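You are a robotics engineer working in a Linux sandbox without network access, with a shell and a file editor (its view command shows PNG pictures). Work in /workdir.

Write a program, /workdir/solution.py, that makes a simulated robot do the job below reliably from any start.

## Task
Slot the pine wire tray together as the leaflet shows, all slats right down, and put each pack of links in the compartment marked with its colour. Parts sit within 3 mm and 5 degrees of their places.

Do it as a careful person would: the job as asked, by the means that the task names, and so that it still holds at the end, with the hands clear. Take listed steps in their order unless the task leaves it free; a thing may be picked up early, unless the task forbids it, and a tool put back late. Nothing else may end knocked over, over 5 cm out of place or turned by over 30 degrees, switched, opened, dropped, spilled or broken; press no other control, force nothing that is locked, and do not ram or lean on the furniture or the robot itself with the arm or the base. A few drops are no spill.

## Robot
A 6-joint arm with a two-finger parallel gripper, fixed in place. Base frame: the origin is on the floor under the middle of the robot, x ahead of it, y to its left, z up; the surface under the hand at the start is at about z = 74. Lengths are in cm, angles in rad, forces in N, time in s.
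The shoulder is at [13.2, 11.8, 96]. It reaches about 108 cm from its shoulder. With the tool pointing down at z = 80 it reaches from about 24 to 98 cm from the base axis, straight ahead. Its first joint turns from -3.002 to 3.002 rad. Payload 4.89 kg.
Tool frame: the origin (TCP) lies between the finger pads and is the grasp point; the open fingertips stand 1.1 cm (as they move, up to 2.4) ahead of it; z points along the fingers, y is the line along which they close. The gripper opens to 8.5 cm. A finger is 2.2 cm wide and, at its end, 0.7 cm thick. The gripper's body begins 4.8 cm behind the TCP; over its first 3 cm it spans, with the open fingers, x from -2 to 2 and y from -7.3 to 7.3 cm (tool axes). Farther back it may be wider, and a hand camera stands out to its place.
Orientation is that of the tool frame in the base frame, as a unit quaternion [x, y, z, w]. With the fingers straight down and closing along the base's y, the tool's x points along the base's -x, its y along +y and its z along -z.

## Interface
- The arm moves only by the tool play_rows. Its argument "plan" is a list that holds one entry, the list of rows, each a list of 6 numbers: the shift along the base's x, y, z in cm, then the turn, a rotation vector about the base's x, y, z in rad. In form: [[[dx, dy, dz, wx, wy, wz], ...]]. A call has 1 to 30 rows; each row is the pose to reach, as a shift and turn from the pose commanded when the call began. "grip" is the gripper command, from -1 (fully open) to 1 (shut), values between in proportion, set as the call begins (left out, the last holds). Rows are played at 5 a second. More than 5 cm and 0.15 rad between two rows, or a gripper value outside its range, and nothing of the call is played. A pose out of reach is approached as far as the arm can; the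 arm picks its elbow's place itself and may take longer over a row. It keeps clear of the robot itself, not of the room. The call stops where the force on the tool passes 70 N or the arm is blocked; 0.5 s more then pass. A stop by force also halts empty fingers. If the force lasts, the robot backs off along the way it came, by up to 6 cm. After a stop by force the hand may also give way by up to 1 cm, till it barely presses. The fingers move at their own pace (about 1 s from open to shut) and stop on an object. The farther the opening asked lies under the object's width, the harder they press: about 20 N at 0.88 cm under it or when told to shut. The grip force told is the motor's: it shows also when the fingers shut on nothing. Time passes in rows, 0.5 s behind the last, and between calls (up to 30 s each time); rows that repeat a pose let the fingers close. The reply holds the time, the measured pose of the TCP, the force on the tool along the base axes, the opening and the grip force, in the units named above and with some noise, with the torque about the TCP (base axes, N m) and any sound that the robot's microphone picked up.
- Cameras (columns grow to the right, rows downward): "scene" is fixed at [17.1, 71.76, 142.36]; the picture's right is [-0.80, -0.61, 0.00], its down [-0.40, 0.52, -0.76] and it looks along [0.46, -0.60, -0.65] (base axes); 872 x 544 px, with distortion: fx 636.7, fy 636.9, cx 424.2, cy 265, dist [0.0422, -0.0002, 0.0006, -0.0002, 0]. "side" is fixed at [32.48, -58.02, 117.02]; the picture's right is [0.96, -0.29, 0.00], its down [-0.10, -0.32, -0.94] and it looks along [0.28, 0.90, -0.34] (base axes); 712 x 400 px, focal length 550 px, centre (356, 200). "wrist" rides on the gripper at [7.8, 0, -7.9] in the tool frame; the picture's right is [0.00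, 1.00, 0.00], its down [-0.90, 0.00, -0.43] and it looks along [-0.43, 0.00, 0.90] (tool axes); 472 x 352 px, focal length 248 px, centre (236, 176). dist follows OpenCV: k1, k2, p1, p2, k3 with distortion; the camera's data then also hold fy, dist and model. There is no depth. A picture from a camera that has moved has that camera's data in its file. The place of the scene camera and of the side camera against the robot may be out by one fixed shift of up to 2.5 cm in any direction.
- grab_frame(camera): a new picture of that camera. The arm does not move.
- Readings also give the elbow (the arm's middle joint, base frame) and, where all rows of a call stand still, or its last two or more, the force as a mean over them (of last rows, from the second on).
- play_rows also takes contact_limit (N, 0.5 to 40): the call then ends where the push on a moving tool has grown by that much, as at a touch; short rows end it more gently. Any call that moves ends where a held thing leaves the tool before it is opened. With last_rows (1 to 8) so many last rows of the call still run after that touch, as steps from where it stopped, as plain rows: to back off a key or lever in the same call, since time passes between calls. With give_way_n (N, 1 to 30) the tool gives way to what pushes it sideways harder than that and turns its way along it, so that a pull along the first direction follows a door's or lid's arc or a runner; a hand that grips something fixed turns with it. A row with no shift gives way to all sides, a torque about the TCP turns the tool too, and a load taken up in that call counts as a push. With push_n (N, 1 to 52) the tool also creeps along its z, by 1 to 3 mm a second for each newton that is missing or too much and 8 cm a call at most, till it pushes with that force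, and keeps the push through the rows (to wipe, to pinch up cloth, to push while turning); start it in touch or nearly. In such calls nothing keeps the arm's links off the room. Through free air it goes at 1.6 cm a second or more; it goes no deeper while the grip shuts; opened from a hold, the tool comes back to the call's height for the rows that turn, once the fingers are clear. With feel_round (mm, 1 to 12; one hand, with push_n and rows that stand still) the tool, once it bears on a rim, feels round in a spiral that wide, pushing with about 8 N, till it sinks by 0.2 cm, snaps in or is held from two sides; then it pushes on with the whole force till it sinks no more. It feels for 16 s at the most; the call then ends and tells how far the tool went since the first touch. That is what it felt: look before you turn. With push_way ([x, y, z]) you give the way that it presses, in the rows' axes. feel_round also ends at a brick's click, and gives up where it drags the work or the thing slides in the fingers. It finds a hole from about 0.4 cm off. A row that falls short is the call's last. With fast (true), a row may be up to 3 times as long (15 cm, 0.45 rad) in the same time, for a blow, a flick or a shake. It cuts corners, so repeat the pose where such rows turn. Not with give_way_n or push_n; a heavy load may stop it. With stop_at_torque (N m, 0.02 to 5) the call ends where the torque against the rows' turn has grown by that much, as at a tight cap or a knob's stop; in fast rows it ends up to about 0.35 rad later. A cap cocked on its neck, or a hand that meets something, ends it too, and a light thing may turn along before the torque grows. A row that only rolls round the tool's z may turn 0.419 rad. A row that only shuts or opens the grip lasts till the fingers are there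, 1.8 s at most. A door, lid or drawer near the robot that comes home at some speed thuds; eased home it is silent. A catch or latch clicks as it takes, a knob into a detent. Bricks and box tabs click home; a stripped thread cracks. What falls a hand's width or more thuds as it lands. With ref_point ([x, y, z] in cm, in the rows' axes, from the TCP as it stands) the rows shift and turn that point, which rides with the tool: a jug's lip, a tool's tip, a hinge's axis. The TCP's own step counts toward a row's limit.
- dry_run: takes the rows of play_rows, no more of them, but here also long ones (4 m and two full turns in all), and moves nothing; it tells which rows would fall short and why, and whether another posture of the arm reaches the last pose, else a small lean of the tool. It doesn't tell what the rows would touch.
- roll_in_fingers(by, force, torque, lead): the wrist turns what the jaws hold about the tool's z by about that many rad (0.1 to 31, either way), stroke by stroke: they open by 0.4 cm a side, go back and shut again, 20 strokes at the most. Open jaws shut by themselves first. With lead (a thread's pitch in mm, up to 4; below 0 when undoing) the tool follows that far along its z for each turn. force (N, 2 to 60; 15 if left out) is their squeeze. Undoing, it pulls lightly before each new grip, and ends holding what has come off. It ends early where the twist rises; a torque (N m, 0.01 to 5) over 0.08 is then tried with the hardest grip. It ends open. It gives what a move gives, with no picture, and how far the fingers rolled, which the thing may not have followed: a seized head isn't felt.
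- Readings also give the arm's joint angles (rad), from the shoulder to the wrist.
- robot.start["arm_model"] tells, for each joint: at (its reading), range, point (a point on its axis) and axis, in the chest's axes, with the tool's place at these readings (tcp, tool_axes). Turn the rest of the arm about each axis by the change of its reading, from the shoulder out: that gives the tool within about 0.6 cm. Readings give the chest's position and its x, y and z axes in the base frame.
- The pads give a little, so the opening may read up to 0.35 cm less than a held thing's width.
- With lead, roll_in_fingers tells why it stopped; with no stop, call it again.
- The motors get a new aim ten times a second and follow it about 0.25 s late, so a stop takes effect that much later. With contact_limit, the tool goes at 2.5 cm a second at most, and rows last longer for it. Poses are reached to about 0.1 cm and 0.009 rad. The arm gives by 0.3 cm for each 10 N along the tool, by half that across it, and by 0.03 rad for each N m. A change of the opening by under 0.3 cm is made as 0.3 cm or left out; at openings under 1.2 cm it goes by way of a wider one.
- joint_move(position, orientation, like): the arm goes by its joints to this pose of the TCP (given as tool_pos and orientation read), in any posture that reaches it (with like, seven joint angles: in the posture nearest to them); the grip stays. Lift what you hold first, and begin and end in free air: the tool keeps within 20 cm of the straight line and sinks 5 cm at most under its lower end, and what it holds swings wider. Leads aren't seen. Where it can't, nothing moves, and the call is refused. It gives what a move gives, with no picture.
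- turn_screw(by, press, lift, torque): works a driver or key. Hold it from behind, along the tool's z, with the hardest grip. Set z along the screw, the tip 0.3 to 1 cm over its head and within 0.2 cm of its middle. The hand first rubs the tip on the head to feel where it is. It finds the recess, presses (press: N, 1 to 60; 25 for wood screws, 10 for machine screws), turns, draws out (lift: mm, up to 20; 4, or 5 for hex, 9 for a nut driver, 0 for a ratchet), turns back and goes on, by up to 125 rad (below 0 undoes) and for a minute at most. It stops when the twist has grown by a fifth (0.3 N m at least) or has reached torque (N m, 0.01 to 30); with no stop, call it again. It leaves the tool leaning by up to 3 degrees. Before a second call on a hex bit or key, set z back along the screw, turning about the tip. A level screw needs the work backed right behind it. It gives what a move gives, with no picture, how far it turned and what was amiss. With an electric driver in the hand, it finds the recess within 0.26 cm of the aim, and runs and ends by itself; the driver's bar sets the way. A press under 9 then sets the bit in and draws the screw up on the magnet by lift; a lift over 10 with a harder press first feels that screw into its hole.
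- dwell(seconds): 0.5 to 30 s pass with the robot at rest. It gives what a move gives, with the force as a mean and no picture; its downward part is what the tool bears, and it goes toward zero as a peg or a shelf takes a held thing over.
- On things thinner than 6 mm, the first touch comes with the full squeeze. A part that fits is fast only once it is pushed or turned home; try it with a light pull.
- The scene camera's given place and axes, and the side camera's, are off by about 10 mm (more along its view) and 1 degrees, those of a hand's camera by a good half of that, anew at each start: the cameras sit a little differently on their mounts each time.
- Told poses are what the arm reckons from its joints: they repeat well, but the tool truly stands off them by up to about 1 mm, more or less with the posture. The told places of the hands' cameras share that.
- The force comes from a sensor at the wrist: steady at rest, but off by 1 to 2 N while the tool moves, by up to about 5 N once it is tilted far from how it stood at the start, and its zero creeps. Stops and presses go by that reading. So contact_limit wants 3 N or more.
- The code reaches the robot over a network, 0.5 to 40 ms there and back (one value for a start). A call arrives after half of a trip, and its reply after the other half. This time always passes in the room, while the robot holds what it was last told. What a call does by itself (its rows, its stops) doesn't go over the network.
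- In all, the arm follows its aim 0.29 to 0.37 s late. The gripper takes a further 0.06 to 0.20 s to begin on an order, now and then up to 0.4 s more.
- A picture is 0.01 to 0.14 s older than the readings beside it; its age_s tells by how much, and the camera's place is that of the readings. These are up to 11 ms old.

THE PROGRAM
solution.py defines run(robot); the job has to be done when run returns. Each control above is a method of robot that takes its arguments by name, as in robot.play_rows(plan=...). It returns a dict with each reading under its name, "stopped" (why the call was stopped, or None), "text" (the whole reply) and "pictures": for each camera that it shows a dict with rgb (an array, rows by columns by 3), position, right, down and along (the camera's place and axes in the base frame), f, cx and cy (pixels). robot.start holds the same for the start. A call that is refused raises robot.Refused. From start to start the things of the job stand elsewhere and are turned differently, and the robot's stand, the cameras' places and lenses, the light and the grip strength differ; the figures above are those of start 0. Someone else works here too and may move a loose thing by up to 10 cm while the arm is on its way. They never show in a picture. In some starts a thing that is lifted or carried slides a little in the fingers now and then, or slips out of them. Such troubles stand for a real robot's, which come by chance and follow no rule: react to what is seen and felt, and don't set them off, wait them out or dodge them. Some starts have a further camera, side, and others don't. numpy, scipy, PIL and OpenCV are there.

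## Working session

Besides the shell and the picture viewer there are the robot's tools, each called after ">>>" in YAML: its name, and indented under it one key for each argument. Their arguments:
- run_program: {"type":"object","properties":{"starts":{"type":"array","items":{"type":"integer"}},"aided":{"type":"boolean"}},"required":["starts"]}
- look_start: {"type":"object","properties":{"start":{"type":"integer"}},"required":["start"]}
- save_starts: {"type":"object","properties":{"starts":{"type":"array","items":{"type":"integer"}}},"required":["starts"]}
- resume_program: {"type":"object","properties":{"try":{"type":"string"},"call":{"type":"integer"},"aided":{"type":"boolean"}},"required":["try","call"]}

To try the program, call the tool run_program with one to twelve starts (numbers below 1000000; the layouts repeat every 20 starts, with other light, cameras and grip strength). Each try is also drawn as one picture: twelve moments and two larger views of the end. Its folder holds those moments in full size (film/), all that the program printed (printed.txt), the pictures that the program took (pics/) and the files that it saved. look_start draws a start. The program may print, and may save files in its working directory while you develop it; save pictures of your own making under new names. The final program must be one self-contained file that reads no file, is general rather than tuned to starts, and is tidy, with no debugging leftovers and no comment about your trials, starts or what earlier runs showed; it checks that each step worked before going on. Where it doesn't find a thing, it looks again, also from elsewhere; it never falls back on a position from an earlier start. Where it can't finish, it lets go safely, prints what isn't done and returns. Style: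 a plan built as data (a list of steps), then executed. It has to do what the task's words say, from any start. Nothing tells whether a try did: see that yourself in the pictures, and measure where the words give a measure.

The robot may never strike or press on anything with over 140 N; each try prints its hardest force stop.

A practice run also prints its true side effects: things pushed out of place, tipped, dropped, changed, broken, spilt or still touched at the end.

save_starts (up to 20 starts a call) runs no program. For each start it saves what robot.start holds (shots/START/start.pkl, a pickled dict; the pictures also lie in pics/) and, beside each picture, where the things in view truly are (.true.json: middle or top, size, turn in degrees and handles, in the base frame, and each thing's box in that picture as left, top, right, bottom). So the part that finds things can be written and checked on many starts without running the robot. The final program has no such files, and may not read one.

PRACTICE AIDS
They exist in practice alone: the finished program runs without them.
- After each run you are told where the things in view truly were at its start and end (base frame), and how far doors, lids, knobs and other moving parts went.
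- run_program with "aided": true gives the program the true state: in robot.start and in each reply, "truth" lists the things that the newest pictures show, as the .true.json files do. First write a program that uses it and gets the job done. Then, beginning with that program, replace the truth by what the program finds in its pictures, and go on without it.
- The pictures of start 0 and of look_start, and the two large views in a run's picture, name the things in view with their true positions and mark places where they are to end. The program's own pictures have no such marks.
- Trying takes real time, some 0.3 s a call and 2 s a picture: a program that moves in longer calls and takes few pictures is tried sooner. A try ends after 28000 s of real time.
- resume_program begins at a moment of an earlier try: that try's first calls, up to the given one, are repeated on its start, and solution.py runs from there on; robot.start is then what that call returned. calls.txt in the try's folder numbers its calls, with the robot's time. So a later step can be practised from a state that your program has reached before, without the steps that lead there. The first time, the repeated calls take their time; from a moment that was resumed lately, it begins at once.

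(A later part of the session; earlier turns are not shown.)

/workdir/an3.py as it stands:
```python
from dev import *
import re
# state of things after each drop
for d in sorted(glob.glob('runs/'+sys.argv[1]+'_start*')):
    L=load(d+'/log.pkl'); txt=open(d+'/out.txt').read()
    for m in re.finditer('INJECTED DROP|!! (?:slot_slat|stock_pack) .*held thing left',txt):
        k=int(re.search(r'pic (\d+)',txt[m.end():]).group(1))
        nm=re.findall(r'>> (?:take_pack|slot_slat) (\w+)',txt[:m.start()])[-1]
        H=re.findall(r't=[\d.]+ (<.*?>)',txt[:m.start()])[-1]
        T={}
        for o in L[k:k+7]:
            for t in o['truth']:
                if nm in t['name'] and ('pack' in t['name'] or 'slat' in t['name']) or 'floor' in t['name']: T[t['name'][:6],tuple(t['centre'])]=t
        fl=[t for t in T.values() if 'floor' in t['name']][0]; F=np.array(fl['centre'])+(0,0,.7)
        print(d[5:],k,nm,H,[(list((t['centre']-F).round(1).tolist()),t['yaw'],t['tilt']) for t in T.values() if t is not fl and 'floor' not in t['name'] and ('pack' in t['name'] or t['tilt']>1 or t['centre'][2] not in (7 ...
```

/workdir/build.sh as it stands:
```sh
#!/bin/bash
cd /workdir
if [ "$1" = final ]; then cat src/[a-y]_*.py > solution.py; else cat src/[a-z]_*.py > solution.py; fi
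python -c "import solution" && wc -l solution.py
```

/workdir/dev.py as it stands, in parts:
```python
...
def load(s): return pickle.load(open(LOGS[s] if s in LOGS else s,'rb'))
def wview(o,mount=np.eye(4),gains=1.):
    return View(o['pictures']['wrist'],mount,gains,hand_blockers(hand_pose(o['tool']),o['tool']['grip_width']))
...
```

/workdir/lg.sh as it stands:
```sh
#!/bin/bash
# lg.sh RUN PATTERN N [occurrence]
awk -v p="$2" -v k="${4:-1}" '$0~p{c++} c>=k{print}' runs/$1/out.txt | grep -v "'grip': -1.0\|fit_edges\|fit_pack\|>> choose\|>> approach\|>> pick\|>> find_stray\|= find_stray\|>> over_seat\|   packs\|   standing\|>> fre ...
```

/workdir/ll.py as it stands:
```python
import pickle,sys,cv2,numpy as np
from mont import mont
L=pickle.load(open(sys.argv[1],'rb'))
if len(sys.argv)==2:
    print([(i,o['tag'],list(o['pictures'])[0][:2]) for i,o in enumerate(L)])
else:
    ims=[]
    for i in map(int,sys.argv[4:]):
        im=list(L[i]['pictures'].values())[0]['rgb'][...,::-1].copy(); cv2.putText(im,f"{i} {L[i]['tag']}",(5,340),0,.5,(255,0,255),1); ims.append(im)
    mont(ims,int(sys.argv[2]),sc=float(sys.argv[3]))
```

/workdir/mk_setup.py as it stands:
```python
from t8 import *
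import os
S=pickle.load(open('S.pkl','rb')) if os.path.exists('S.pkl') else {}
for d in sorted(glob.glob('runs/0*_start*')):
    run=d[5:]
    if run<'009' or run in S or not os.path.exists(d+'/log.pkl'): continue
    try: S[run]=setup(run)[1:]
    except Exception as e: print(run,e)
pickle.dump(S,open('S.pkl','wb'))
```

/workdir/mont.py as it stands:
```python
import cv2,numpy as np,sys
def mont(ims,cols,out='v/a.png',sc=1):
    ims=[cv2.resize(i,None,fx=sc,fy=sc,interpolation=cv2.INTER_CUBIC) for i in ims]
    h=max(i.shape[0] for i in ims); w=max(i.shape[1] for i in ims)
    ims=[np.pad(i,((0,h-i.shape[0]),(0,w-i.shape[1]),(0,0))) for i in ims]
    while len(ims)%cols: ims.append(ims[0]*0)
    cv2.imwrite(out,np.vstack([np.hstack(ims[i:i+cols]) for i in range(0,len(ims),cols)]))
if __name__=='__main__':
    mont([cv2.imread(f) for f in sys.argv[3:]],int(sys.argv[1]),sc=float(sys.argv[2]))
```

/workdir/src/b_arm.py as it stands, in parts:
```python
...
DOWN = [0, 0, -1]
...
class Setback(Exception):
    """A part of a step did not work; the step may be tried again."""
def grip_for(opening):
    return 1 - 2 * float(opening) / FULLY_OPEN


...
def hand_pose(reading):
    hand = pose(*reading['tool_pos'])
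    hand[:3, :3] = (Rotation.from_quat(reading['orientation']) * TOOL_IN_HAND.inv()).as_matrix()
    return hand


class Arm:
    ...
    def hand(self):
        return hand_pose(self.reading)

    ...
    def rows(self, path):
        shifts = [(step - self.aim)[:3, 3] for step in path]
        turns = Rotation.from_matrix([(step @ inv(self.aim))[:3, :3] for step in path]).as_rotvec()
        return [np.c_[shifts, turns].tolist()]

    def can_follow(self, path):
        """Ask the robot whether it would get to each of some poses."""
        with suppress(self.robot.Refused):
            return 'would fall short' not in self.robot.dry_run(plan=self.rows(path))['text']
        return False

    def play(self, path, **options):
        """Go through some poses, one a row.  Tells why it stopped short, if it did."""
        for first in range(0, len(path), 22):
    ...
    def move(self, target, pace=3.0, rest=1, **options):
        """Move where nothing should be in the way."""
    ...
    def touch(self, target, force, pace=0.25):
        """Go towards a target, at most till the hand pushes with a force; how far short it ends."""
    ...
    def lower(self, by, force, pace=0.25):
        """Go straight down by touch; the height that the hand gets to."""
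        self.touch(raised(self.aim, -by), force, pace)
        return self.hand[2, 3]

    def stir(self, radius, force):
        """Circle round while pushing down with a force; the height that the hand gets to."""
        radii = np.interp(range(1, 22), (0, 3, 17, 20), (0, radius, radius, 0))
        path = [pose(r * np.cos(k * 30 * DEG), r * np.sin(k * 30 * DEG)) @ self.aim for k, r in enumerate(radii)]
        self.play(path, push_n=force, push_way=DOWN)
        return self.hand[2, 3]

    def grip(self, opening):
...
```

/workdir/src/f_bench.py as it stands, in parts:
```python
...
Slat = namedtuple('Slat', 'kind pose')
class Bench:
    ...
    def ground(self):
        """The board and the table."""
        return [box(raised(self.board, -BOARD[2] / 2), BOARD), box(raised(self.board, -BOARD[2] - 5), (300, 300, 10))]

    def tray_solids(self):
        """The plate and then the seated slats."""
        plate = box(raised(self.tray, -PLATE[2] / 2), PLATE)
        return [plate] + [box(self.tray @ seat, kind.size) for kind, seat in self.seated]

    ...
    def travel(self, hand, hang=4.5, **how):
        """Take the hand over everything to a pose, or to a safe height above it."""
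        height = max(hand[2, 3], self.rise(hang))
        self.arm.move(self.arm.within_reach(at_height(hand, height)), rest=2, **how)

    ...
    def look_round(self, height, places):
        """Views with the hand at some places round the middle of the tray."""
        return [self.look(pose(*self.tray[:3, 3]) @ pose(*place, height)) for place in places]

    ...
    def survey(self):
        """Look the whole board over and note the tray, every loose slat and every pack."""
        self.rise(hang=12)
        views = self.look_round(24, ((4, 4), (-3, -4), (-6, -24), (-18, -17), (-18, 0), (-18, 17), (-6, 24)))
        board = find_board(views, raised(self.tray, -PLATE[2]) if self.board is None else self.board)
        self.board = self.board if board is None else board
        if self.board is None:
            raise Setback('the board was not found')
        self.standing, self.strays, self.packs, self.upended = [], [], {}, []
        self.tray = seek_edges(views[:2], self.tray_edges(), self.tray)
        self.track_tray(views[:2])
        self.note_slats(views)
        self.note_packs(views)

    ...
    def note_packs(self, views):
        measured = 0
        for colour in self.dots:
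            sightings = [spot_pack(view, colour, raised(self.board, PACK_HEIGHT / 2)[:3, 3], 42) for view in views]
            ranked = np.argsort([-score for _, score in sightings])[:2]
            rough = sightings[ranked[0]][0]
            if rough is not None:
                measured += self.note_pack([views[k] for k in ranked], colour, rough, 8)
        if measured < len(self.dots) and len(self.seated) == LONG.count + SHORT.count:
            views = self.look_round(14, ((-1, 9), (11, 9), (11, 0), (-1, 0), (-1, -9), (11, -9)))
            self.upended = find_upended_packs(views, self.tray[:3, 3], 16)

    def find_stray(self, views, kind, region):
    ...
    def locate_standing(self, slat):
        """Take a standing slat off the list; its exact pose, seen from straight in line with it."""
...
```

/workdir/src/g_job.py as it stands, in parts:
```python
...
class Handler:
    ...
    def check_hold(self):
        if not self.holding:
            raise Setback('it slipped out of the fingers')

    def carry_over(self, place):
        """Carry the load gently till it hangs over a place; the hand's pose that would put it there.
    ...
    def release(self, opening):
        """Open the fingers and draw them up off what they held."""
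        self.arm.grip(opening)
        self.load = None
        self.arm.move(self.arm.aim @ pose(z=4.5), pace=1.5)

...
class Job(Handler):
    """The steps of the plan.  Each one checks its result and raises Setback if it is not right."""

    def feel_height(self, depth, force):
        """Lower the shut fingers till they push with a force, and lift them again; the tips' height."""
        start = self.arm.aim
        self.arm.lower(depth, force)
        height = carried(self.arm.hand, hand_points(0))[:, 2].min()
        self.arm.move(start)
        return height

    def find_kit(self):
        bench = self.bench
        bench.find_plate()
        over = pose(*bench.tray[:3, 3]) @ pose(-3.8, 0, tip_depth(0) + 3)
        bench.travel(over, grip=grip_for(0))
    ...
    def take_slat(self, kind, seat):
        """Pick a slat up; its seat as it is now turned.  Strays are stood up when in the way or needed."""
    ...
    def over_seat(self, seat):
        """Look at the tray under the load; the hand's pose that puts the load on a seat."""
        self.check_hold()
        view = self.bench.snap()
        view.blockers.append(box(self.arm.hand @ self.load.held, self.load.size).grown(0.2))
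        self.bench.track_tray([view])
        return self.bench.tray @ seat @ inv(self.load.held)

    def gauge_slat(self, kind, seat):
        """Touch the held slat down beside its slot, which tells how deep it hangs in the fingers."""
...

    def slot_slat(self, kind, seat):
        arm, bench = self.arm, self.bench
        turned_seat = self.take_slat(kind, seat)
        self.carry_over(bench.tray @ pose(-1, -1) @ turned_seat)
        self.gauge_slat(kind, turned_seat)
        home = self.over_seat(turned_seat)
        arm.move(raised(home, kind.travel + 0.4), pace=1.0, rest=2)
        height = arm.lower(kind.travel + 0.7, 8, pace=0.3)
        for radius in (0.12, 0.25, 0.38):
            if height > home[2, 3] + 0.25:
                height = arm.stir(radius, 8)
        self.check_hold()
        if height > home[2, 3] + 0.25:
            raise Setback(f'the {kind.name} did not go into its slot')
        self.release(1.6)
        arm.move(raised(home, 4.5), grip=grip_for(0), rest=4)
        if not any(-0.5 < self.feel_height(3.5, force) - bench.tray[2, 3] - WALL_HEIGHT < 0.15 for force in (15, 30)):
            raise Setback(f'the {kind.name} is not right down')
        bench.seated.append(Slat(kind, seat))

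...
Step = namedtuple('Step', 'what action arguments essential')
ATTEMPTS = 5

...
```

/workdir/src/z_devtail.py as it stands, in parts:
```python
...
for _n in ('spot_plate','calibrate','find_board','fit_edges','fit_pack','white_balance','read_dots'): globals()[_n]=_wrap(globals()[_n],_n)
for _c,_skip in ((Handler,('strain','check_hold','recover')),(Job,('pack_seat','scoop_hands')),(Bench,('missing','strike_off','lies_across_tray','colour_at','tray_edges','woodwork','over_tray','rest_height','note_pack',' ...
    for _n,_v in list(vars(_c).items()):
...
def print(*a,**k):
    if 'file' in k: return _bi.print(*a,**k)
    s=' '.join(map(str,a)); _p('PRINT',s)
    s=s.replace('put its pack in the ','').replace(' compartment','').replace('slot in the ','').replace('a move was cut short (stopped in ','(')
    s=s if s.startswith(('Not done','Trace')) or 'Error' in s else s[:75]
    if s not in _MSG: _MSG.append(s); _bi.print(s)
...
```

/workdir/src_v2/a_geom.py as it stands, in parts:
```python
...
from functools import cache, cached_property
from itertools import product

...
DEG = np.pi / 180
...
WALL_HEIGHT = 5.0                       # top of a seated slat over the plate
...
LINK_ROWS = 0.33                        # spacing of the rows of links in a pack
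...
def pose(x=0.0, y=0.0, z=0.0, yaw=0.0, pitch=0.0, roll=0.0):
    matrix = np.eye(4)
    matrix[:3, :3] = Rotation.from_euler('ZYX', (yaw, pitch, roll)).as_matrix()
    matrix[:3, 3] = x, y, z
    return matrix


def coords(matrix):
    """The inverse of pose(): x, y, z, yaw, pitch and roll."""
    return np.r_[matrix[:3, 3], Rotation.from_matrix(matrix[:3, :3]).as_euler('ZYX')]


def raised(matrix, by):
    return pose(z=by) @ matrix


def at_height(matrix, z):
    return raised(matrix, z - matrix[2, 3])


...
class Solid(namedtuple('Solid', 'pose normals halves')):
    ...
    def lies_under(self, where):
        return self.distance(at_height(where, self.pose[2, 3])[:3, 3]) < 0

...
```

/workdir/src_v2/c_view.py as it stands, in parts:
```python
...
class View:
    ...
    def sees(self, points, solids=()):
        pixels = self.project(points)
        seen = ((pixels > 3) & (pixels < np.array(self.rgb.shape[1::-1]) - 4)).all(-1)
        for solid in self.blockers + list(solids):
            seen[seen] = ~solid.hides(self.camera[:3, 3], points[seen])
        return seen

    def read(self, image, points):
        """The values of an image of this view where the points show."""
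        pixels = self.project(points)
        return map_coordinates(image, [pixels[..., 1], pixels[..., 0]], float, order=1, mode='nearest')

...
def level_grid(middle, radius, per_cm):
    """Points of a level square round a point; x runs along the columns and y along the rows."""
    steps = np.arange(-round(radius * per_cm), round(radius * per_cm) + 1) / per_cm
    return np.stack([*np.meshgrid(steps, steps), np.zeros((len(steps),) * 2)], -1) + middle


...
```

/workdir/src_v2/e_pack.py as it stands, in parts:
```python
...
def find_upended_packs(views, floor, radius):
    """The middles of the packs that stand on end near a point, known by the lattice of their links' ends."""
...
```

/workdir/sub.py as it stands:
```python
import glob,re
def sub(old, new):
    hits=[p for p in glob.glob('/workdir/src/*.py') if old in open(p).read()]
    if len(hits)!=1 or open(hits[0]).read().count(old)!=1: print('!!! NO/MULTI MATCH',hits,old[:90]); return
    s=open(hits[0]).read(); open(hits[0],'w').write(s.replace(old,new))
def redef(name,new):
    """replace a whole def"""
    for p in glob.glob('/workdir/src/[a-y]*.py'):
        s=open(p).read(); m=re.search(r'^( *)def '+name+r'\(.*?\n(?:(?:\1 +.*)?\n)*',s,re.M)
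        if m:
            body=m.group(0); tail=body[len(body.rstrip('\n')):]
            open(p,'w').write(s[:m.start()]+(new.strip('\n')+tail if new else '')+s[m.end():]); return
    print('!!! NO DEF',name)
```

>>> run_program:
  starts: [8,1,10,15,4,16]
  aided: true

```text
start 8: the program ran to its end; ended at 1997 s after 987 calls; force stops 0; side effects: links yellow on the floor; picture: runs/020_start8/film.png
truly, at the start (base frame, cm): long notched slat middle [84.5, 46.0, 77.9], turned 0.0 degrees; long notched slat middle [84.5, 50.5, 77.9], turned 0.0 degrees; long notched slat middle [84.5, 55.0, 77.9], turned 0.0 degrees; short notched slat middle [84.5, 8.0, 77.5], turned -90.0 degrees; short notched slat middle [84.5, 4.0, 77.5], turned -90.0 degrees; short notched slat middle [84.5, 0.0, 77.5], turned -90.0 degrees; short notched slat middle [84.5, -4.0, 77.5], turned -90.0 degrees; red link pack middle [72.5, 23.5, 76.1], turned 0.0 degrees; blue link pack middle [70.5, 41.1, 76.1], turned 75.0 degrees; black link pack middle [72.5, 28.5, 76.1], turned 0.0 degrees; green link pack middle [72.5, 13.5, 76.1], turned 0.0 degrees; white link pack middle [72.5, 33.5, 76.1], turned 0.0 degrees; yellow link pack middle [65.1, 20.3, 75.1], turned -106.0 degrees
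truly, at the end (base frame, cm): long notched slat middle [80.6, 26.0, 78.5], turned 90.0 degrees; long notched slat middle [95.8, 26.0, 78.5], turned 90.0 degrees; long notched slat middle [88.2, 26.0, 78.5], turned 90.0 degrees; short notched slat middle [88.2, 37.4, 78.9], turned -90.0 degrees; short notched slat middle [88.1, 14.6, 78.9], turned -90.0 degrees; short notched slat middle [88.2, 29.8, 78.9], turned -90.0 degrees; short notched slat middle [88.1, 22.2, 78.9], turned -90.0 degrees; red link pack middle [91.9, 33.6, 77.5], turned -89.0 degrees; blue link pack middle [92.0, 26.0, 77.5], turned 90.0 degrees; black link pack middle [91.9, 18.4, 77.5], turned 90.0 degrees; green link pack middle [84.5, 33.6, 77.5], turned -91.0 degrees; white link pack middle [84.4, 25.9, 77.5], turned 90.0 degrees; yellow link pack middle [64.9, 55.4, 1.1], turned 118.0 degrees; tray kit board middle [84.5, 26.0, 75.3], turned -90.0 degrees; grooved pine floor middle [88.1, 26.1, 75.7], turned -90.0 degrees
far long slat: DROP
near long slat: DROP
left end short slat: DROP
far left: DROP
far middle: the blue pack has moved
far middle: DROP
near left: DROP
near right: DROP
near right: the yellow pack was not found
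Not done: near right
sim t 1997.1 pics 303 real 2825

start 1: the program ran to its end; ended at 2264 s after 1174 calls; force stops 0; side effects: none; picture: runs/020_start1/film.png
truly, at the start (base frame, cm): long notched slat middle [69.5, 41.0, 77.9], turned 0.0 degrees; long notched slat middle [69.5, 45.5, 77.9], turned 0.0 degrees; long notched slat middle [69.5, 50.0, 77.9], turned 0.0 degrees; short notched slat middle [69.5, 3.0, 77.5], turned -90.0 degrees; short notched slat middle [69.5, -1.0, 77.5], turned -90.0 degrees; short notched slat middle [69.5, -5.0, 77.5], turned -90.0 degrees; short notched slat middle [69.5, -9.0, 77.5], turned -90.0 degrees; red link pack middle [57.5, 18.5, 76.1], turned 0.0 degrees; blue link pack middle [53.1, 34.8, 76.1], turned 55.0 degrees; black link pack middle [51.3, 22.0, 75.1], turned 83.0 degrees; green link pack middle [57.5, 8.5, 76.1], turned 0.0 degrees; white link pack middle [57.5, 28.5, 76.1], turned 0.0 degrees; yellow link pack middle [57.5, 13.5, 76.1], turned 0.0 degrees; grooved pine floor middle [73.0, 21.0, 75.7], turned -90.0 degrees; tray kit board middle [69.5, 21.0, 75.3], turned -90.0 degrees
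truly, at the end (base frame, cm): long notched slat middle [73.2, 21.2, 78.5], turned -90.0 degrees; long notched slat middle [80.7, 21.1, 78.5], turned -90.0 degrees; long notched slat middle [65.5, 21.3, 78.5], turned 90.0 degrees; short notched slat middle [73.1, 9.8, 78.9], turned -90.0 degrees; short notched slat middle [73.2, 32.6, 78.9], turned -91.0 degrees; short notched slat middle [73.2, 25.0, 78.9], turned -90.0 degrees; short notched slat middle [73.1, 17.4, 78.9], turned -90.0 degrees; red link pack middle [77.1, 28.7, 77.5], turned 89.0 degrees; blue link pack middle [60.5, 33.8, 77.9], turned 178.0 degrees; black link pack middle [77.0, 13.6, 77.5], turned 89.0 degrees; green link pack middle [67.2, 30.0, 79.4], turned -91.0 degrees; white link pack middle [69.4, 21.2, 77.5], turned 89.0 degrees; yellow link pack middle [69.3, 13.6, 77.5], turned 88.0 degrees; tray kit board middle [69.5, 21.0, 75.3], turned -90.0 degrees; grooved pine floor middle [73.1, 21.2, 75.7], turned -90.0 degrees
far long slat: DROP
middle long slat: DROP
near long slat: DROP
left end short slat: DROP
right inner short slat: DROP
far middle: DROP
far middle: the blue pack is not where it was
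near left: DROP
near left: the green pack is not where it was
Not done: far middle; near left
sim t 2263.9 pics 407 real 3232

start 10: the program ran to its end; ended at 1651 s after 703 calls; force stops 0; side effects: none; picture: runs/020_start10/film.png
truly, at the start (base frame, cm): long notched slat middle [69.5, 41.0, 77.9], turned 0.0 degrees; long notched slat middle [69.5, 45.5, 77.9], turned 0.0 degrees; long notched slat middle [69.5, 50.0, 77.9], turned 0.0 degrees; short notched slat middle [69.5, 3.0, 77.5], turned -90.0 degrees; short notched slat middle [69.5, -1.0, 77.5], turned -90.0 degrees; short notched slat middle [69.5, -5.0, 77.5], turned -90.0 degrees; short notched slat middle [69.5, -9.0, 77.5], turned -90.0 degrees; red link pack middle [57.5, 18.5, 76.1], turned 0.0 degrees; blue link pack middle [50.2, 36.0, 75.1], turned -86.0 degrees; black link pack middle [57.5, 23.5, 76.1], turned 0.0 degrees; green link pack middle [56.0, 7.0, 76.1], turned -19.0 degrees; white link pack middle [53.8, 28.8, 76.1], turned -27.0 degrees; yellow link pack middle [57.5, 13.5, 76.1], turned 0.0 degrees
truly, at the end (base frame, cm): long notched slat middle [65.5, 21.1, 78.5], turned -90.0 degrees; long notched slat middle [80.7, 21.1, 78.5], turned -90.0 degrees; long notched slat middle [73.1, 21.1, 78.5], turned -90.0 degrees; short notched slat middle [73.1, 32.5, 78.9], turned -90.0 degrees; short notched slat middle [73.1, 9.7, 78.9], turned -90.0 degrees; short notched slat middle [73.1, 24.9, 78.9], turned -90.0 degrees; short notched slat middle [73.1, 17.2, 78.9], turned -90.0 degrees; red link pack middle [57.5, 18.5, 76.1], turned 0.0 degrees; blue link pack middle [49.7, 35.9, 75.1], turned -88.0 degrees; black link pack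 middle [57.5, 23.5, 76.1], turned 0.0 degrees; green link pack middle [56.0, 7.0, 76.1], turned -19.0 degrees; white link pack middle [53.8, 28.8, 76.1], turned -27.0 degrees; yellow link pack middle [57.5, 13.5, 76.1], turned 0.0 degrees; grooved pine floor middle [73.1, 21.1, 75.7], turned -90.0 degrees; tray kit board middle [69.5, 21.0, 75.3], turned -90.0 degrees; blue work t-shirt middle [102.3, 52.4, 79.0], its own corners (two of the hem, then the upper outer ends) [[112.2, 48.1, 74.6], [109.0, 49.9, 74.5], [112.1, 56.4, 77.4], [112.0, 54.9, 74.8]], the middle of its top edge [96.5, 54.6, 82.2], 12% lying open
far long slat: a move was refused: row 1 steps farther than a row can; noth
far long slat: the fingers did not close on it as they should
middle long slat: (row 5: the held thing left the tool; the commanded pose 
middle long slat: DROP
near long slat: DROP
near long slat: (row 8: the held thing left the tool; the commanded pose is
near long slat: (row 5: the held thing left the tool; the commanded pose is
right end short slat: DROP
right inner short slat: a move fell short
right inner short slat: no short slat was found standing free
Not done: right inner short slat; far left; far middle; far right; near left; near middle; near right; stand clear
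sim t 1650.5 pics 197 real 2790

start 15: the program ran to its end; ended at 1911 s after 964 calls; force stops 0; side effects: none; picture: runs/020_start15/film.png
truly, at the start (base frame, cm): long notched slat middle [64.5, 31.0, 77.9], turned 0.0 degrees; long notched slat middle [64.5, 35.5, 77.9], turned 0.0 degrees; long notched slat middle [64.5, 40.0, 77.9], turned 0.0 degrees; short notched slat middle [64.5, -7.0, 77.5], turned -90.0 degrees; short notched slat middle [64.5, -11.0, 77.5], turned -90.0 degrees; short notched slat middle [64.5, -15.0, 77.5], turned -90.0 degrees; short notched slat middle [64.5, -19.0, 77.5], turned -90.0 degrees; red link pack middle [52.5, 8.5, 76.1], turned 0.0 degrees; blue link pack middle [46.4, 26.4, 75.7], turned 45.0 degrees; black link pack middle [52.5, 13.5, 76.1], turned 0.0 degrees; green link pack middle [52.5, -1.5, 76.1], turned 0.0 degrees; white link pack middle [45.8, 18.2, 75.1], turned 107.0 degrees; yellow link pack middle [52.5, 3.5, 76.1], turned 0.0 degrees
truly, at the end (base frame, cm): long notched slat middle [75.7, 10.9, 78.5], turned -90.0 degrees; long notched slat middle [60.5, 10.9, 78.5], turned 90.0 degrees; long notched slat middle [68.1, 10.9, 78.5], turned 90.0 degrees; short notched slat middle [68.1, 22.3, 78.9], turned -90.0 degrees; short notched slat middle [68.1, -0.5, 78.9], turned -90.0 degrees; short notched slat middle [68.1, 7.1, 78.9], turned 90.0 degrees; short notched slat middle [68.1, 14.7, 78.9], turned -90.0 degrees; red link pack middle [71.9, 18.6, 77.5], turned -90.0 degrees; blue link pack middle [72.0, 10.8, 77.5], turned 90.0 degrees; black link pack middle [72.1, 3.3, 77.5], turned 90.0 degrees; green link pack middle [64.5, 18.5, 77.5], turned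 89.0 degrees; white link pack middle [64.4, 10.9, 77.5], turned 90.0 degrees; yellow link pack middle [64.4, 3.3, 77.5], turned -90.0 degrees; tray kit board middle [64.5, 11.0, 75.3], turned -90.0 degrees; grooved pine floor middle [68.1, 10.9, 75.7], turned -90.0 degrees
middle long slat: DROP
near long slat: DROP
left inner short slat: DROP
far left: DROP
far left: the red pack does not lie on its dot
far left: there is no room for the fingers
far middle: DROP
near left: DROP
near middle: DROP
The tray is slotted together and stocked.
sim t 1911.3 pics 239 real 2577

start 4: the program ran to its end; ended at 1300 s after 632 calls; force stops 0; side effects: none; picture: runs/020_start4/film.png
truly, at the start (base frame, cm): long notched slat middle [69.5, 41.0, 77.9], turned 0.0 degrees; long notched slat middle [69.5, 45.5, 77.9], turned 0.0 degrees; long notched slat middle [69.5, 50.0, 77.9], turned 0.0 degrees; short notched slat middle [69.5, 3.0, 77.5], turned -90.0 degrees; short notched slat middle [69.5, -1.0, 77.5], turned -90.0 degrees; short notched slat middle [69.5, -5.0, 77.5], turned -90.0 degrees; short notched slat middle [69.5, -9.0, 77.5], turned -90.0 degrees; red link pack middle [57.5, 18.5, 76.1], turned 0.0 degrees; blue link pack middle [57.5, 33.5, 76.1], turned 0.0 degrees; black link pack middle [50.5, 26.4, 75.1], turned -86.0 degrees; green link pack middle [57.5, 8.5, 76.1], turned 0.0 degrees; white link pack middle [57.5, 28.5, 76.1], turned 0.0 degrees; yellow link pack middle [57.5, 13.5, 76.1], turned 0.0 degrees
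truly, at the end (base frame, cm): long notched slat middle [80.8, 21.1, 78.5], turned 90.0 degrees; long notched slat middle [73.2, 21.1, 78.5], turned 90.0 degrees; long notched slat middle [65.6, 21.2, 78.5], turned 90.0 degrees; short notched slat middle [73.3, 32.5, 78.9], turned -90.0 degrees; short notched slat middle [73.1, 9.7, 78.9], turned -90.0 degrees; short notched slat middle [73.2, 24.9, 78.9], turned -90.0 degrees; short notched slat middle [73.2, 17.3, 78.9], turned -90.0 degrees; red link pack middle [77.1, 28.7, 77.5], turned 89.0 degrees; blue link pack middle [77.1, 21.1, 77.5], turned 89.0 degrees; black link pack middle [77.1, 13.5, 77.5], turned -90.0 degrees; green link pack middle [69.6, 28.7, 77.5], turned -91.0 degrees; white link pack middle [69.4, 21.2, 77.5], turned 89.0 degrees; yellow link pack middle [69.4, 13.5, 77.5], turned 89.0 degrees; tray kit board middle [69.5, 21.0, 75.3], turned -90.0 degrees; grooved pine floor middle [73.2, 21.1, 75.7], turned -90.0 degrees
middle long slat: DROP
far left: DROP
far left: the red pack is not where it was
near left: DROP
near right: DROP
The tray is slotted together and stocked.
sim t 1300.0 pics 161 real 1890

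start 16: the program ran to its end; ended at 1007 s after 567 calls; force stops 0; side effects: none; picture: runs/020_start16/film.png
truly, at the start (base frame, cm): long notched slat middle [84.5, 41.0, 77.9], turned 0.0 degrees; long notched slat middle [84.5, 45.5, 77.9], turned 0.0 degrees; long notched slat middle [84.5, 50.0, 77.9], turned 0.0 degrees; short notched slat middle [84.5, 3.0, 77.5], turned -90.0 degrees; short notched slat middle [84.5, -1.0, 77.5], turned -90.0 degrees; short notched slat middle [84.5, -5.0, 77.5], turned -90.0 degrees; short notched slat middle [84.5, -9.0, 77.5], turned -90.0 degrees; red link pack middle [72.5, 18.5, 76.1], turned 0.0 degrees; blue link pack middle [68.1, 33.0, 76.1], turned -177.0 degrees; black link pack middle [72.5, 23.5, 76.1], turned 0.0 degrees; green link pack middle [72.5, 8.5, 76.1], turned 0.0 degrees; white link pack middle [72.5, 28.5, 76.1], turned 0.0 degrees; yellow link pack middle [66.8, 13.3, 75.8], turned -25.0 degrees
truly, at the end (base frame, cm): long notched slat middle [72.3, 0.0, 77.0], turned -91.0 degrees; long notched slat middle [95.6, 21.0, 78.5], turned 90.0 degrees; long notched slat middle [88.0, 21.0, 78.5], turned -90.0 degrees; short notched slat middle [84.5, 3.0, 77.5], turned -90.0 degrees; short notched slat middle [84.5, -1.0, 77.5], turned -90.0 degrees; short notched slat middle [84.5, -5.0, 77.5], turned -90.0 degrees; short notched slat middle [84.5, -9.0, 77.5], turned -90.0 degrees; red link pack middle [72.5, 18.5, 76.1], turned 0.0 degrees; blue link pack middle [68.1, 33.0, 76.1], turned -177.0 degrees; black link pack middle [72.5, 23.5, 76.1], turned 0.0 degrees; green link pack middle [72.3, 4.5, 76.1], turned 11.0 degrees; white link pack middle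 [72.5, 28.5, 76.1], turned 0.0 degrees; yellow link pack middle [66.6, 13.3, 75.8], turned -26.0 degrees; tray kit board middle [84.5, 21.0, 75.3], turned -90.0 degrees; grooved pine floor middle [88.0, 21.0, 75.7], turned -90.0 degrees; wire tray leaflet middle [115.0, 5.1, 87.3], turned -91.0 degrees
far long slat: DROP
middle long slat: DROP
near long slat: DROP
near long slat: no edge of the board is in reach to raise the long slat at
Not done: near long slat; left end short slat; right end short slat; left inner short slat; right inner short slat; far left; far middle; far right; near left; near middle; near right; stand clear
sim t 1006.6 pics 114 real 1717
```

```bash
cd /workdir; grep -m1 -B14 "PRINT.*fell short" runs/020_start10/out.txt | grep -v "^!!" | sed 's/M\[.*\] w/w/' | cut -c1-170; echo; grep -m1 -B16 "PRINT.*no edge" runs/020_start16/out.txt | grep -v "^!!" | sed 's/M\[.*\] w/w/' | cut -c1-150;  grep -m1 -A14 "PRINT.*no edge" runs/020_start16/out.txt | grep -v "^!!" | sed 's/M\[.*\] w/w/' | cut -c1-150; python an3.py 020 | grep -v " long \| short " | cut -c1-130
```

```text
      #619 pic 168 wrist TRUTH short notched slat [72.1, 16.2, 84.4] yaw -90.0 tilt 0 inhand [ 1.59  0.02 -1.69]
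   = fit_edges (<73.07 20.89 76.22|-0.1 0.0 0.0> 0.83)
   = fit_edges (<73.07 20.89 76.22|-0.1 0.0 0.0> 0.83)
   = over_seat <71.17 17.10 80.28|-0.1 -10.0 0.0>
      #620 t=1477.8 <71.21 17.15 85.68|0.0 -9.8 0.0> F[0.6, 0.0, 0.4] w0.6 {} 
      #621 t=1480.5 <71.30 17.09 83.46|0.0 -9.8 0.0> F[-0.4, 0.2, 2.5] w0.6 {'cont': 8} STOP 1: the force on the tool chan
      #622 t=1485.4 <71.26 17.12 83.44|-0.1 -10.1 0.1> F[-0.5, 0.6, 6.7] w0.6 {'push': 8} 
      #623 t=1490.3 <71.20 17.10 81.71|0.0 -9.8 -0.2> F[0.0, 1.5, 0.7] w0.6 {'push': 8} 
      #624 t=1495.2 <71.29 17.25 80.29|-0.1 -9.8 0.0> F[-0.6, 3.2, 5.9] w0.6 {'push': 8} 
>> release 1.60
      #625 t=1497.7 <71.28 17.24 80.29|0.0 -9.9 -0.2> F[0.1, 0.8, 0.6] w1.59 {'grip': 0.62} 
      #626 t=1499.4 <70.49 17.09 84.38|0.0 -9.9 -0.2> F[-0.1, 0.7, 1.1] w1.59 {} 
PRINT slot in the right inner short slat: a move fell short

   = choose_grasp (0.12 ((25.40 0.60 5.80) <-2.85 1.71 0.00|0.0 0.0 -90.0> <2.85 -0.00 -1.71|0.0 0.0 90.0> 5.80 7.20 <0.00 0.00 0.30|0.0 0.0 90.0> 0.1
>> approach (0.12 ((25.40 0.60 5.80) <-2.85 1.71 0.00|0.0 0.0 -90.0> <2.85 -0.00 -1.71|0.0 0.0 90.0> 5.80 7.20 <0.00 0.00 0.30|0.0 0.0 90.0> 0.10) <72
      #279 t=672.7 <72.54 6.28 87.36|-99.0 5.4 -0.7> F[-0.2, -0.2, 0.2] w7.2 {'grip': -0.69} 
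      #280 t=674.3 <72.54 6.29 83.15|-99.0 5.3 -0.7> F[-0.4, -0.3, 0.3] w7.2 {} 
>> pick (0.12 ((25.40 0.60 5.80) <-2.85 1.71 0.00|0.0 0.0 -90.0> <2.85 -0.00 -1.71|0.0 0.0 90.0> 5.80 7.20 <0.00 0.00 0.30|0.0 0.0 90.0> 0.10) <72.52 
      #281 t=676.7 <72.57 6.65 79.35|-99.0 5.3 -0.7> F[-0.6, 0.3, 0.1] w7.2 {'cont': 6} 
      #282 t=679.0 <72.51 6.82 77.87|-99.0 5.3 -0.7> F[-0.3, -0.3, 0.2] w7.2 {'cont': 4} 
      #283 t=680.1 <72.61 6.78 78.30|-99.0 5.3 -0.7> F[0.2, -0.4, 0.3] w7.2 {} 
>> close_on ((25.40 0.60 5.80) <-2.85 1.71 0.00|0.0 0.0 -90.0> <2.85 0.00 -1.24|0.0 0.0 90.0> 5.80 7.20 <0.00 0.00 0.30|0.0 0.0 90.0> 0.10)
      #284 t=682.2 <72.60 6.79 78.33|-98.9 5.4 -0.8> F[0.2, -0.3, 0.2] w5.88 {'grip': 1.0} 
      #285 t=683.8 <72.55 6.79 81.31|-98.9 5.4 -0.8> F[-0.2, -0.3, -1.6] w5.88 {} 
>> lay_over_edge long slat
PRINT slot in the near long slat: no edge of the board is in reach to raise the long slat at
PRINT slot in the near long slat: no edge of the board is in reach to raise the long slat at
>> set_down
>> free_place
   = free_place <72.42 1.96 75.31|-90.0 0.0 90.0>
>> carry_over <72.42 1.96 75.31|-90.0 0.0 90.0>
      #286 t=688.0 <72.58 6.73 85.91|-98.9 5.4 -0.8> F[-0.1, -0.1, -1.2] w5.88 {} 
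      #287 t=690.6 <72.44 4.81 85.89|-90.2 0.0 0.0> F[0.0, 0.0, -0.7] w5.88 {} 
   = carry_over <72.42 4.81 76.55|-90.0 0.0 0.0>
      #288 t=694.3 <72.44 4.77 79.02|-90.2 0.0 0.0> F[0.3, 0.1, -0.8] w5.88 {'cont': 6} 
      #289 t=695.8 <72.46 4.73 78.48|-90.2 -0.2 0.0> F[-0.5, -0.6, 0.6] w5.88 {'cont': 6} STOP : the force on the tool chang
>> release 7.00
      #290 t=697.7 <72.39 4.81 78.46|-90.2 0.0 0.0> F[-0.6, -0.3, 0.9] w7.03 {'grip': -0.65} 
      #291 t=699.4 <72.40 4.81 82.99|-90.2 -0.2 0.0> F[0.0, 0.0, -0.3] w7.03 {} 
   = set_down <72.42 1.96 75.31|-90.0 0.0 90.0>
      #292 t=700.9 <72.40 4.82 87.43|-90.2 -0.2 0.0> F[0.3, -0.3, -0.1] w7.03 {} 
020_start1 128 blue <62.03 29.76 86.27|67.0 0.0 -0.3> [([-12.6, 12.6, 1.5], 15.0, 90)]
020_start1 199 green <68.95 27.93 86.27|85.1 -0.0 -0.2> [([-5.9, 8.8, 3.0], -90.0, 122)]
020_start15 95 red <57.44 10.97 86.27|22.6 -0.2 0.3> [([-12.4, -5.7, -0.1], -20.0, 138)]
020_start15 158 blue <51.81 24.36 86.23|6.2 -0.0 0.3> [([-15.0, 10.9, -0.3], 17.0, 180)]
020_start15 178 green <52.62 -6.95 86.33|89.7 0.2 -0.0> [([-15.1, -15.9, -0.3], 9.0, 0)]
020_start15 202 white <52.67 18.08 86.28|-0.3 0.1 0.1> [([-18.0, 7.4, -0.3], 94.0, 0)]
020_start4 58 red <72.62 26.49 86.23|68.9 -0.3 0.4> [([-2.3, 8.3, 2.9], 2.0, 90)]
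020_start4 117 green <64.87 21.08 86.26|54.9 0.2 0.2> [([-13.5, -1.4, -0.3], -179.0, 120)]
020_start4 143 yellow <60.72 13.62 86.29|24.2 -0.2 0.3> [([-12.9, -11.6, -0.3], 27.0, 180)]
020_start8 112 red <77.42 26.14 86.39|26.8 -9.7 -0.2> [([-11.0, -1.6, 0.5], 37.0, 21)]
020_start8 140 blue <84.18 33.87 86.31|83.8 0.3 -0.2> [([-7.1, 9.7, 6.1], 85.0, 0)]
020_start8 163 green <81.54 28.67 86.38|67.0 0.3 0.3> [([-13.1, -5.1, -0.3], -125.0, 120)]
020_start8 189 yellow <72.76 18.79 86.29|79.9 0.4 0.3> [([-23.2, 29.3, -75.3], 118.0, 120)]
```

```bash
cd /workdir && python - <<'E'
from sub import *
sub("""        self.play(path, push_n=force, push_way=DOWN)
""","""        self.play(path, push_n=force, push_way=DOWN)
        self.aim = at_height(self.aim, self.hand[2, 3])
""")
redef('can_follow','''
    def can_follow(self, path):
        """Ask the robot whether it would get to each of some poses."""
        half_way = pose(*(coords(self.aim) + coords(path[0])) / 2)
        with suppress(self.robot.Refused):
            return 'would fall short' not in self.robot.dry_run(plan=self.rows([half_way, *path]))['text']
        return False
''')
sub("self.standing, self.strays, self.packs, self.upended = [], [], {}, []","self.standing, self.strays, self.upended = [], [], []")
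redef('slot_slat','''
    def insert_slat(self, kind, seat):
        """Fetch a slat, feel it down into its slot and let go of it."""
        arm, bench = self.arm, self.bench
        turned_seat = self.take_slat(kind, seat)
        self.carry_over(bench.tray @ pose(-1, -1) @ turned_seat)
        self.gauge_slat(kind, turned_seat)
        home = self.over_seat(turned_seat)
        self.slotting = inv(bench.tray) @ home
        arm.move(raised(home, kind.travel + 0.4), pace=1.0, rest=2)
        height = arm.lower(kind.travel + 0.7, 8, pace=0.3)
        for radius in (0.12, 0.25, 0.38):
            if height > home[2, 3] + 0.25 and self.holding:
                height = arm.stir(radius, 8)
        self.check_hold()
        if height > home[2, 3] + 0.25:
            raise Setback(f'the {kind.name} did not go into its slot')
        self.release(1.6)

    def press_home(self):
        """Press with shut fingers where a slat was slotted in; whether it is there and right down."""
        home, self.slotting = self.bench.tray @ self.slotting, None
        self.bench.travel(home, grip=grip_for(0))
        self.arm.touch(raised(home, 4.5), 4, pace=0.5)
        top = self.bench.tray[2, 3] + WALL_HEIGHT
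        return any(-0.5 < self.feel_height(2.5, force) - top < 0.15 for force in (15, 30))

    def slot_slat(self, kind, seat):
        dropped_in = self.slotting is not None and self.press_home()
        if not dropped_in:
            self.insert_slat(kind, seat)
            if not self.press_home():
                raise Setback(f'the {kind.name} is not right down')
        self.bench.seated.append(Slat(kind, seat))
        if dropped_in:
            self.bench.survey()
''')
sub('''and raises Setback if it is not right."""

''','''and raises Setback if it is not right."""

    def __init__(self, robot):
        super().__init__(robot)
        self.slotting = None            # the hand's pose on the tray for a slat that is on its way in

''')
sub("""            views = self.look_round(14, ((-1, 9), (11, 9), (11, 0), (-1, 0), (-1, -9), (11, -9)))
            self.upended = find_upended_packs(views, self.tray[:3, 3], 16)
""","""            self.upended = list(islice(self.scan_for_upended(), 1))

    def scan_for_upended(self):
        \"\"\"Pass low over the tray and what lies before it, and tell each pack seen standing on end.\"\"\"
        for place in product((5, -1, 11, -7, -13, -19), (-10, 0, 10, 19)):
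            view, = self.look_round(14, [place])
            for top in self.tray_solids()[:1] + self.ground():
                where = spot_upended_pack(view, at_height(self.arm.hand, top.top)[:3, 3])
                if where is not None and self.floor_height(where) == top.top:
                    yield where
""")
sub("from itertools import product","from itertools import islice, product")
redef('find_upended_packs','''
def spot_upended_pack(view, floor):
    """The middle of a pack that stands on end near a point, known by the lattice of its links' ends, or None."""
    per_cm = 12
    grid = level_grid(np.add(floor, (0, 0, PACK_LENGTH)), 12, per_cm)
    plan = np.log(view.read(view.rgb[..., 0], grid) + 30)
    grain = np.tanh(25 * (plan - gaussian_filter(plan, 1.3))) * view.sees(grid)
    waves = [np.exp(2j * np.pi * grid @ (np.cos(a), np.sin(a), 0) / LINK_ROWS) for a in np.arange(0, 180, 10) * DEG]
    strengths = np.array([abs(gaussian_filter(grain * wave, per_cm / 2)) for wave in waves])
    scores = strengths.reshape(3, -1, *plan.shape).min(0).max(0)
    return raised(pose(*grid.reshape(-1, 3)[scores.argmax()]), -PACK_LENGTH / 2) if scores.max() > 0.12 else None
''')
redef('rest_height','''
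    def floor_height(self, where):
        """The height of the plate, the board or the table, whichever lies under a place."""
        return max(solid.top for solid in self.tray_solids()[:1] + self.ground() if solid.lies_under(where))

    def rest_height(self, where):
        """The height of the middle of a pack that lies flat at a place."""
        return self.floor_height(where) + PACK_HEIGHT / 2
''')
E
sed -i "s/'missing','strike_off'/'missing','floor_height','strike_off'/" src/z_devtail.py
grep -B12 "PRINT.*near long.*held thing" runs/020_start10/out.txt | grep -v "^!!\|>> pick\|>> approach" | sed 's/M\[.*\] w/w/' | cut -c1-150; ./lg.sh 020_start4 ">> lay_down" 22
```

```text
      #293 t=709.0 <53.97 49.13 79.69|-79.7 -0.4 0.5> F[-0.3, 0.2, -0.4] w5.8 {} 
>> lay_over_edge long slat
>> set_down <53.56 50.91 75.12|-89.8 0.0 90.0>
>> carry_over <53.56 50.91 75.12|-89.8 0.0 90.0>
      #294 t=711.1 <53.97 49.11 84.71|-79.7 -0.4 0.5> F[0.3, 0.7, -0.6] w5.8 {} 
      #295 t=713.3 <53.56 50.98 84.73|-89.5 -0.1 0.2> F[0.3, 0.1, 0.2] w4.16 {} STOP : the held thing left the too heard: thud
PRINT slot in the near long slat: a move was cut short (stopped in row 8: the held thing left the tool; the commanded pose is now the measured one)
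--
      #324 t=795.3 <54.04 51.10 81.43|-86.9 -0.5 -0.7> F[0.1, 0.6, 0.3] w7.21 {} 
      #325 t=797.8 <53.97 51.06 77.62|-86.9 -0.5 -0.7> F[0.0, 0.1, 0.2] w7.21 {'cont': 6} 
      #326 t=799.9 <54.01 51.08 76.44|-86.9 -0.4 -0.3> F[0.0, 0.4, 0.2] w7.21 {'cont': 4} STOP : the force on the tool chang
      #327 t=801.0 <54.04 51.09 76.80|-86.9 -0.4 -0.4> F[0.3, 0.3, -0.3] w7.21 {} 
>> close_on ((25.40 0.60 5.80) <0.00 1.71 0.00|0.0 0.0 -90.0> <0.00 0.00 -1.61|0.0 0.0 90.0> 5.80 7.20 <0.00 0.00 0.30|0.0 0.0 90.0> 0.10)
      #328 t=803.0 <54.07 51.09 76.84|-87.0 -0.4 -0.3> F[0.2, 0.4, -0.5] w5.8 {'grip': 1.0} 
      #329 t=804.8 <54.03 51.08 79.80|-87.0 -0.4 -0.3> F[0.2, 0.5, -0.1] w4.04 {} STOP : the held thing left the too
PRINT slot in the near long slat: a move was cut short (stopped in row 5: the held thing left the tool; the commanded pose is now the measured one)
--
      #423 t=1048.8 <57.36 51.13 79.28|89.4 0.1 -0.6> F[0.1, 0.6, 0.1] w0.6 {'grip': 1.0} 
      #424 t=1050.5 <57.36 51.11 82.25|89.4 0.1 -0.6> F[-0.2, 0.0, -0.9] w0.6 {} 
>> set_down
>> free_place
   = free_place <67.45 53.97 77.72|-0.1 0.0 0.0>
>> carry_over <67.45 53.97 77.72|-0.1 0.0 0.0>
      #425 t=1056.5 <57.33 51.12 89.77|89.4 0.1 -0.6> F[0.5, 0.8, -1.0] w0.0 {} STOP : the held thing left the too
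PRINT slot in the near long slat: a move was cut short (stopped in row 5: the held thing left the tool; the commanded pose is now the measured one)
>> lay_down
= choose_grasp (0.03 ((2.60 2.60 5.80) <0.00 0.00 4.70|0.0 0.0 0.0> <0.00 0.00 -4.70|0.0 0.0 0.0> 2.50 4.40 <0.00 0.00 2.90|0.0 40.0 0.0> 0) <71.02 29
#356 t=749.4 <71.06 29.49 88.35|0.2 -0.0 0.3> F[-0.2, 0.3, -0.2] w4.44 {'grip': -0.04} 
#357 t=750.7 <71.07 29.48 88.35|0.2 -0.0 0.3> F[-0.3, 0.2, -0.1] w4.44 {} 
#358 t=753.1 <71.09 29.47 84.61|0.2 -0.0 0.3> F[-0.4, 0.6, 0.4] w4.44 {'cont': 6} 
#359 t=755.0 <71.09 29.49 83.64|0.2 -0.0 0.3> F[-0.1, 0.6, 0.4] w4.44 {'cont': 4} 
#360 t=756.1 <71.09 29.48 83.85|0.2 -0.0 0.3> F[-0.5, 0.5, -0.2] w4.44 {} 
#361 t=758.4 <71.09 29.48 83.85|0.2 -0.0 0.5> F[-0.7, 0.8, -0.3] w2.24 {'grip': 1.0} 
#362 t=760.1 <71.08 29.48 86.92|0.2 -0.0 0.2> F[-0.6, 0.4, -0.7] w2.24 {} 
= free_place <71.34 44.13 77.81|-90.1 40.0 -0.0>
#363 t=765.5 <71.06 29.49 90.34|0.2 -0.0 0.2> F[-0.1, 0.3, -1.3] w2.24 {} 
#364 t=770.6 <71.21 33.51 90.33|-30.9 13.8 0.4> F[-1.0, -0.1, -1.2] w2.24 {} 
#365 t=775.7 <71.34 37.46 90.32|-62.0 27.2 -0.0> F[-1.9, 1.6, -1.8] w2.24 {} 
#366 t=780.8 <71.34 41.21 90.32|-90.0 40.1 0.3> F[-1.9, 2.4, -2.7] w2.24 {} 
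#367 t=784.3 <71.44 41.18 83.85|-90.0 40.1 0.3> F[-2.1, 2.3, -1.8] w2.24 {'cont': 6} 
#368 t=787.7 <71.41 41.08 81.31|-90.0 40.4 0.2> F[-1.4, 2.9, -1.0] w2.24 {'cont': 6} STOP 4: 
>> release 3.70
#369 t=789.8 <71.41 41.09 81.32|-90.1 39.9 -0.0> F[-1.6, 2.9, -1.6] w3.72 {'grip': 0.13} 
#370 t=791.5 <71.38 38.26 84.75|-90.1 39.9 -0.0> F[-1.6, 2.9, -1.6] w3.72 {} 
>> survey
#371 t=793.6 <71.40 38.27 94.85|-90.1 39.9 -0.0> F[-1.4, 2.7, -2.4] w3.72 {} 
#385 pic 95  red link pack [72.1, 42.2, 76.1] yaw 90.0 tilt 120 inhand [  5.01  -3.18 -24.17]
```

```bash
cd /workdir && sed -i 's/^ATTEMPTS = 5/ATTEMPTS = 8/' src/g_job.py && python mk_setup.py >/dev/null; cat > t17.py <<'E'
from dev import *
S=pickle.load(open('S.pkl','rb'))
def sc(view,floor):
    per_cm = 12
    grid = level_grid(np.add(floor, (0, 0, PACK_LENGTH)), 12, per_cm)
    plan = np.log(view.read(view.rgb[..., 0], grid) + 30)
    grain = np.tanh(25 * (plan - gaussian_filter(plan, 1.3))) * view.sees(grid)
    waves = [np.exp(2j * np.pi * grid @ (np.cos(a), np.sin(a), 0) / LINK_ROWS) for a in np.arange(0, 180, 10) * DEG]
    strengths = np.array([abs(gaussian_filter(grain * wave, per_cm / 2)) for wave in waves])
    scores = strengths.reshape(3, -1, *plan.shape).min(0).max(0)
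    return round(float(scores.max()),2),grid.reshape(-1, 3)[scores.argmax()][:2].round(1).tolist()
run='020_start1'; L=load(f'runs/{run}/log.pkl'); mount,plate,g=S[run]
for k in range(206,212):
    v=wview(L[k],mount,g); H=hand_pose(L[k]['tool'])
    print(k,H[:3,3],[sc(v,(*H[:2,3],z)) for z in (76.4,75,74)])
E
python t17.py; python ll.py runs/020_start1/log.pkl 2 1.5 206 207
```

```text
206 [72.13 30.16 90.29] [(0.07, [67.8, 32.0]), (0.1, [67.1, 31.6]), (0.11, [67.3, 31.7])]
207 [84.15 30.18 90.27] [(0.06, [93.4, 25.5]), (0.07, [96.2, 21.8]), (0.07, [93.7, 25.8])]
208 [84.13 21.14 90.3 ] [(0.07, [92.4, 21.4]), (0.08, [96.1, 14.7]), (0.08, [95.8, 24.8])]
209 [72.16 21.19 90.27] [(0.07, [72.5, 9.2]), (0.06, [67.9, 31.9]), (0.08, [67.9, 32.5])]
210 [72.13 12.17 90.28] [(0.05, [71.7, 0.2]), (0.05, [70.5, 0.2]), (0.05, [76.2, 16.0])]
211 [84.14 12.19 90.26] [(0.07, [93.9, 19.9]), (0.09, [96.1, 13.9]), (0.08, [96.1, 11.3])]
```

View /workdir/v/a.png

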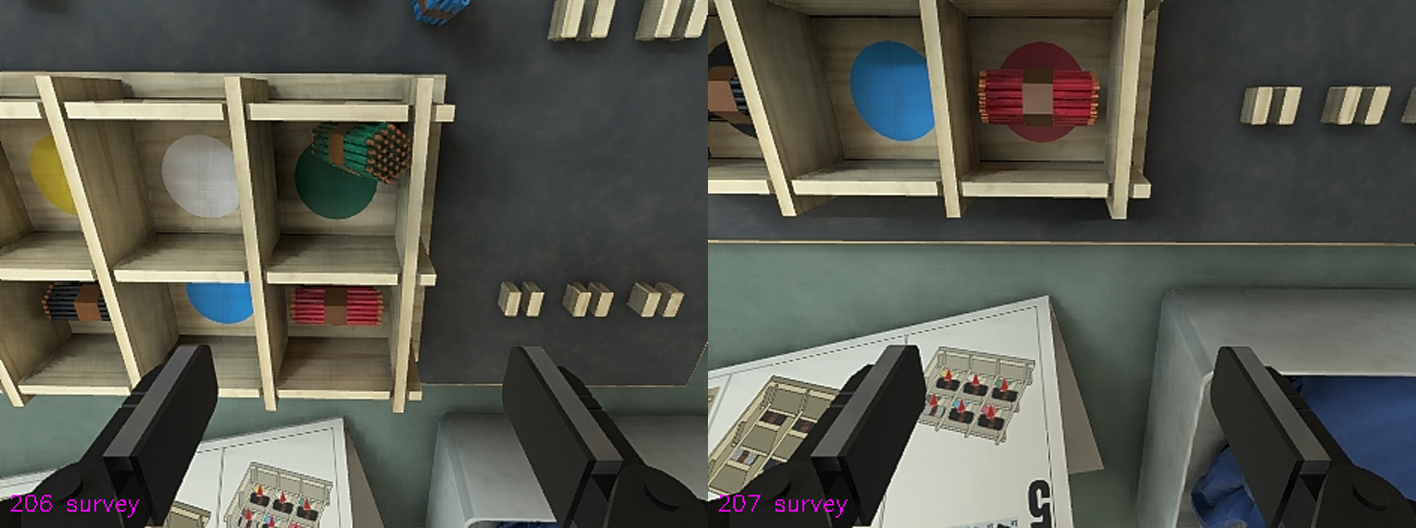

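```bash
cd /workdir && python - <<'E'
from sub import *
sub("(-10, 0, 10, 19))","(-15, -7.5, 0, 7.5, 15))")
E
./build.sh; cat > chk.py <<'E'
# judge runs from the last truth in the aided logs
from dev import *
import re
for d in sorted(glob.glob('runs/'+sys.argv[1]+'_start*')):
    txt=open(d+'/out.txt').read()
    print(d[5:], 'stirs',txt.count("'push'"),'repicks',txt.count('= pack_in_place False'),'surveys',txt.count('>> survey'),
      'loc',min(re.findall(r'>> locate_standing.*?fit_edges \(.*?> ([\d.]+)',txt,re.S),default=''),
      'seat',min(re.findall(r'fit_edges \(<[^>]*> ([\d.]+)\)\n   = over_seat',txt),default=''),
      'inplace',min(re.findall(r'fit_pack \w+ \(<[^>]*> ([\d.]+)\)\n   = pack_in_place',txt),default=''),
      'near',min(re.findall(r'fit_pack \w+ \(<[^>]*> ([\d.]+)\)\n>> pick',txt),default=''))
E
```

```text
1586 solution.py
```

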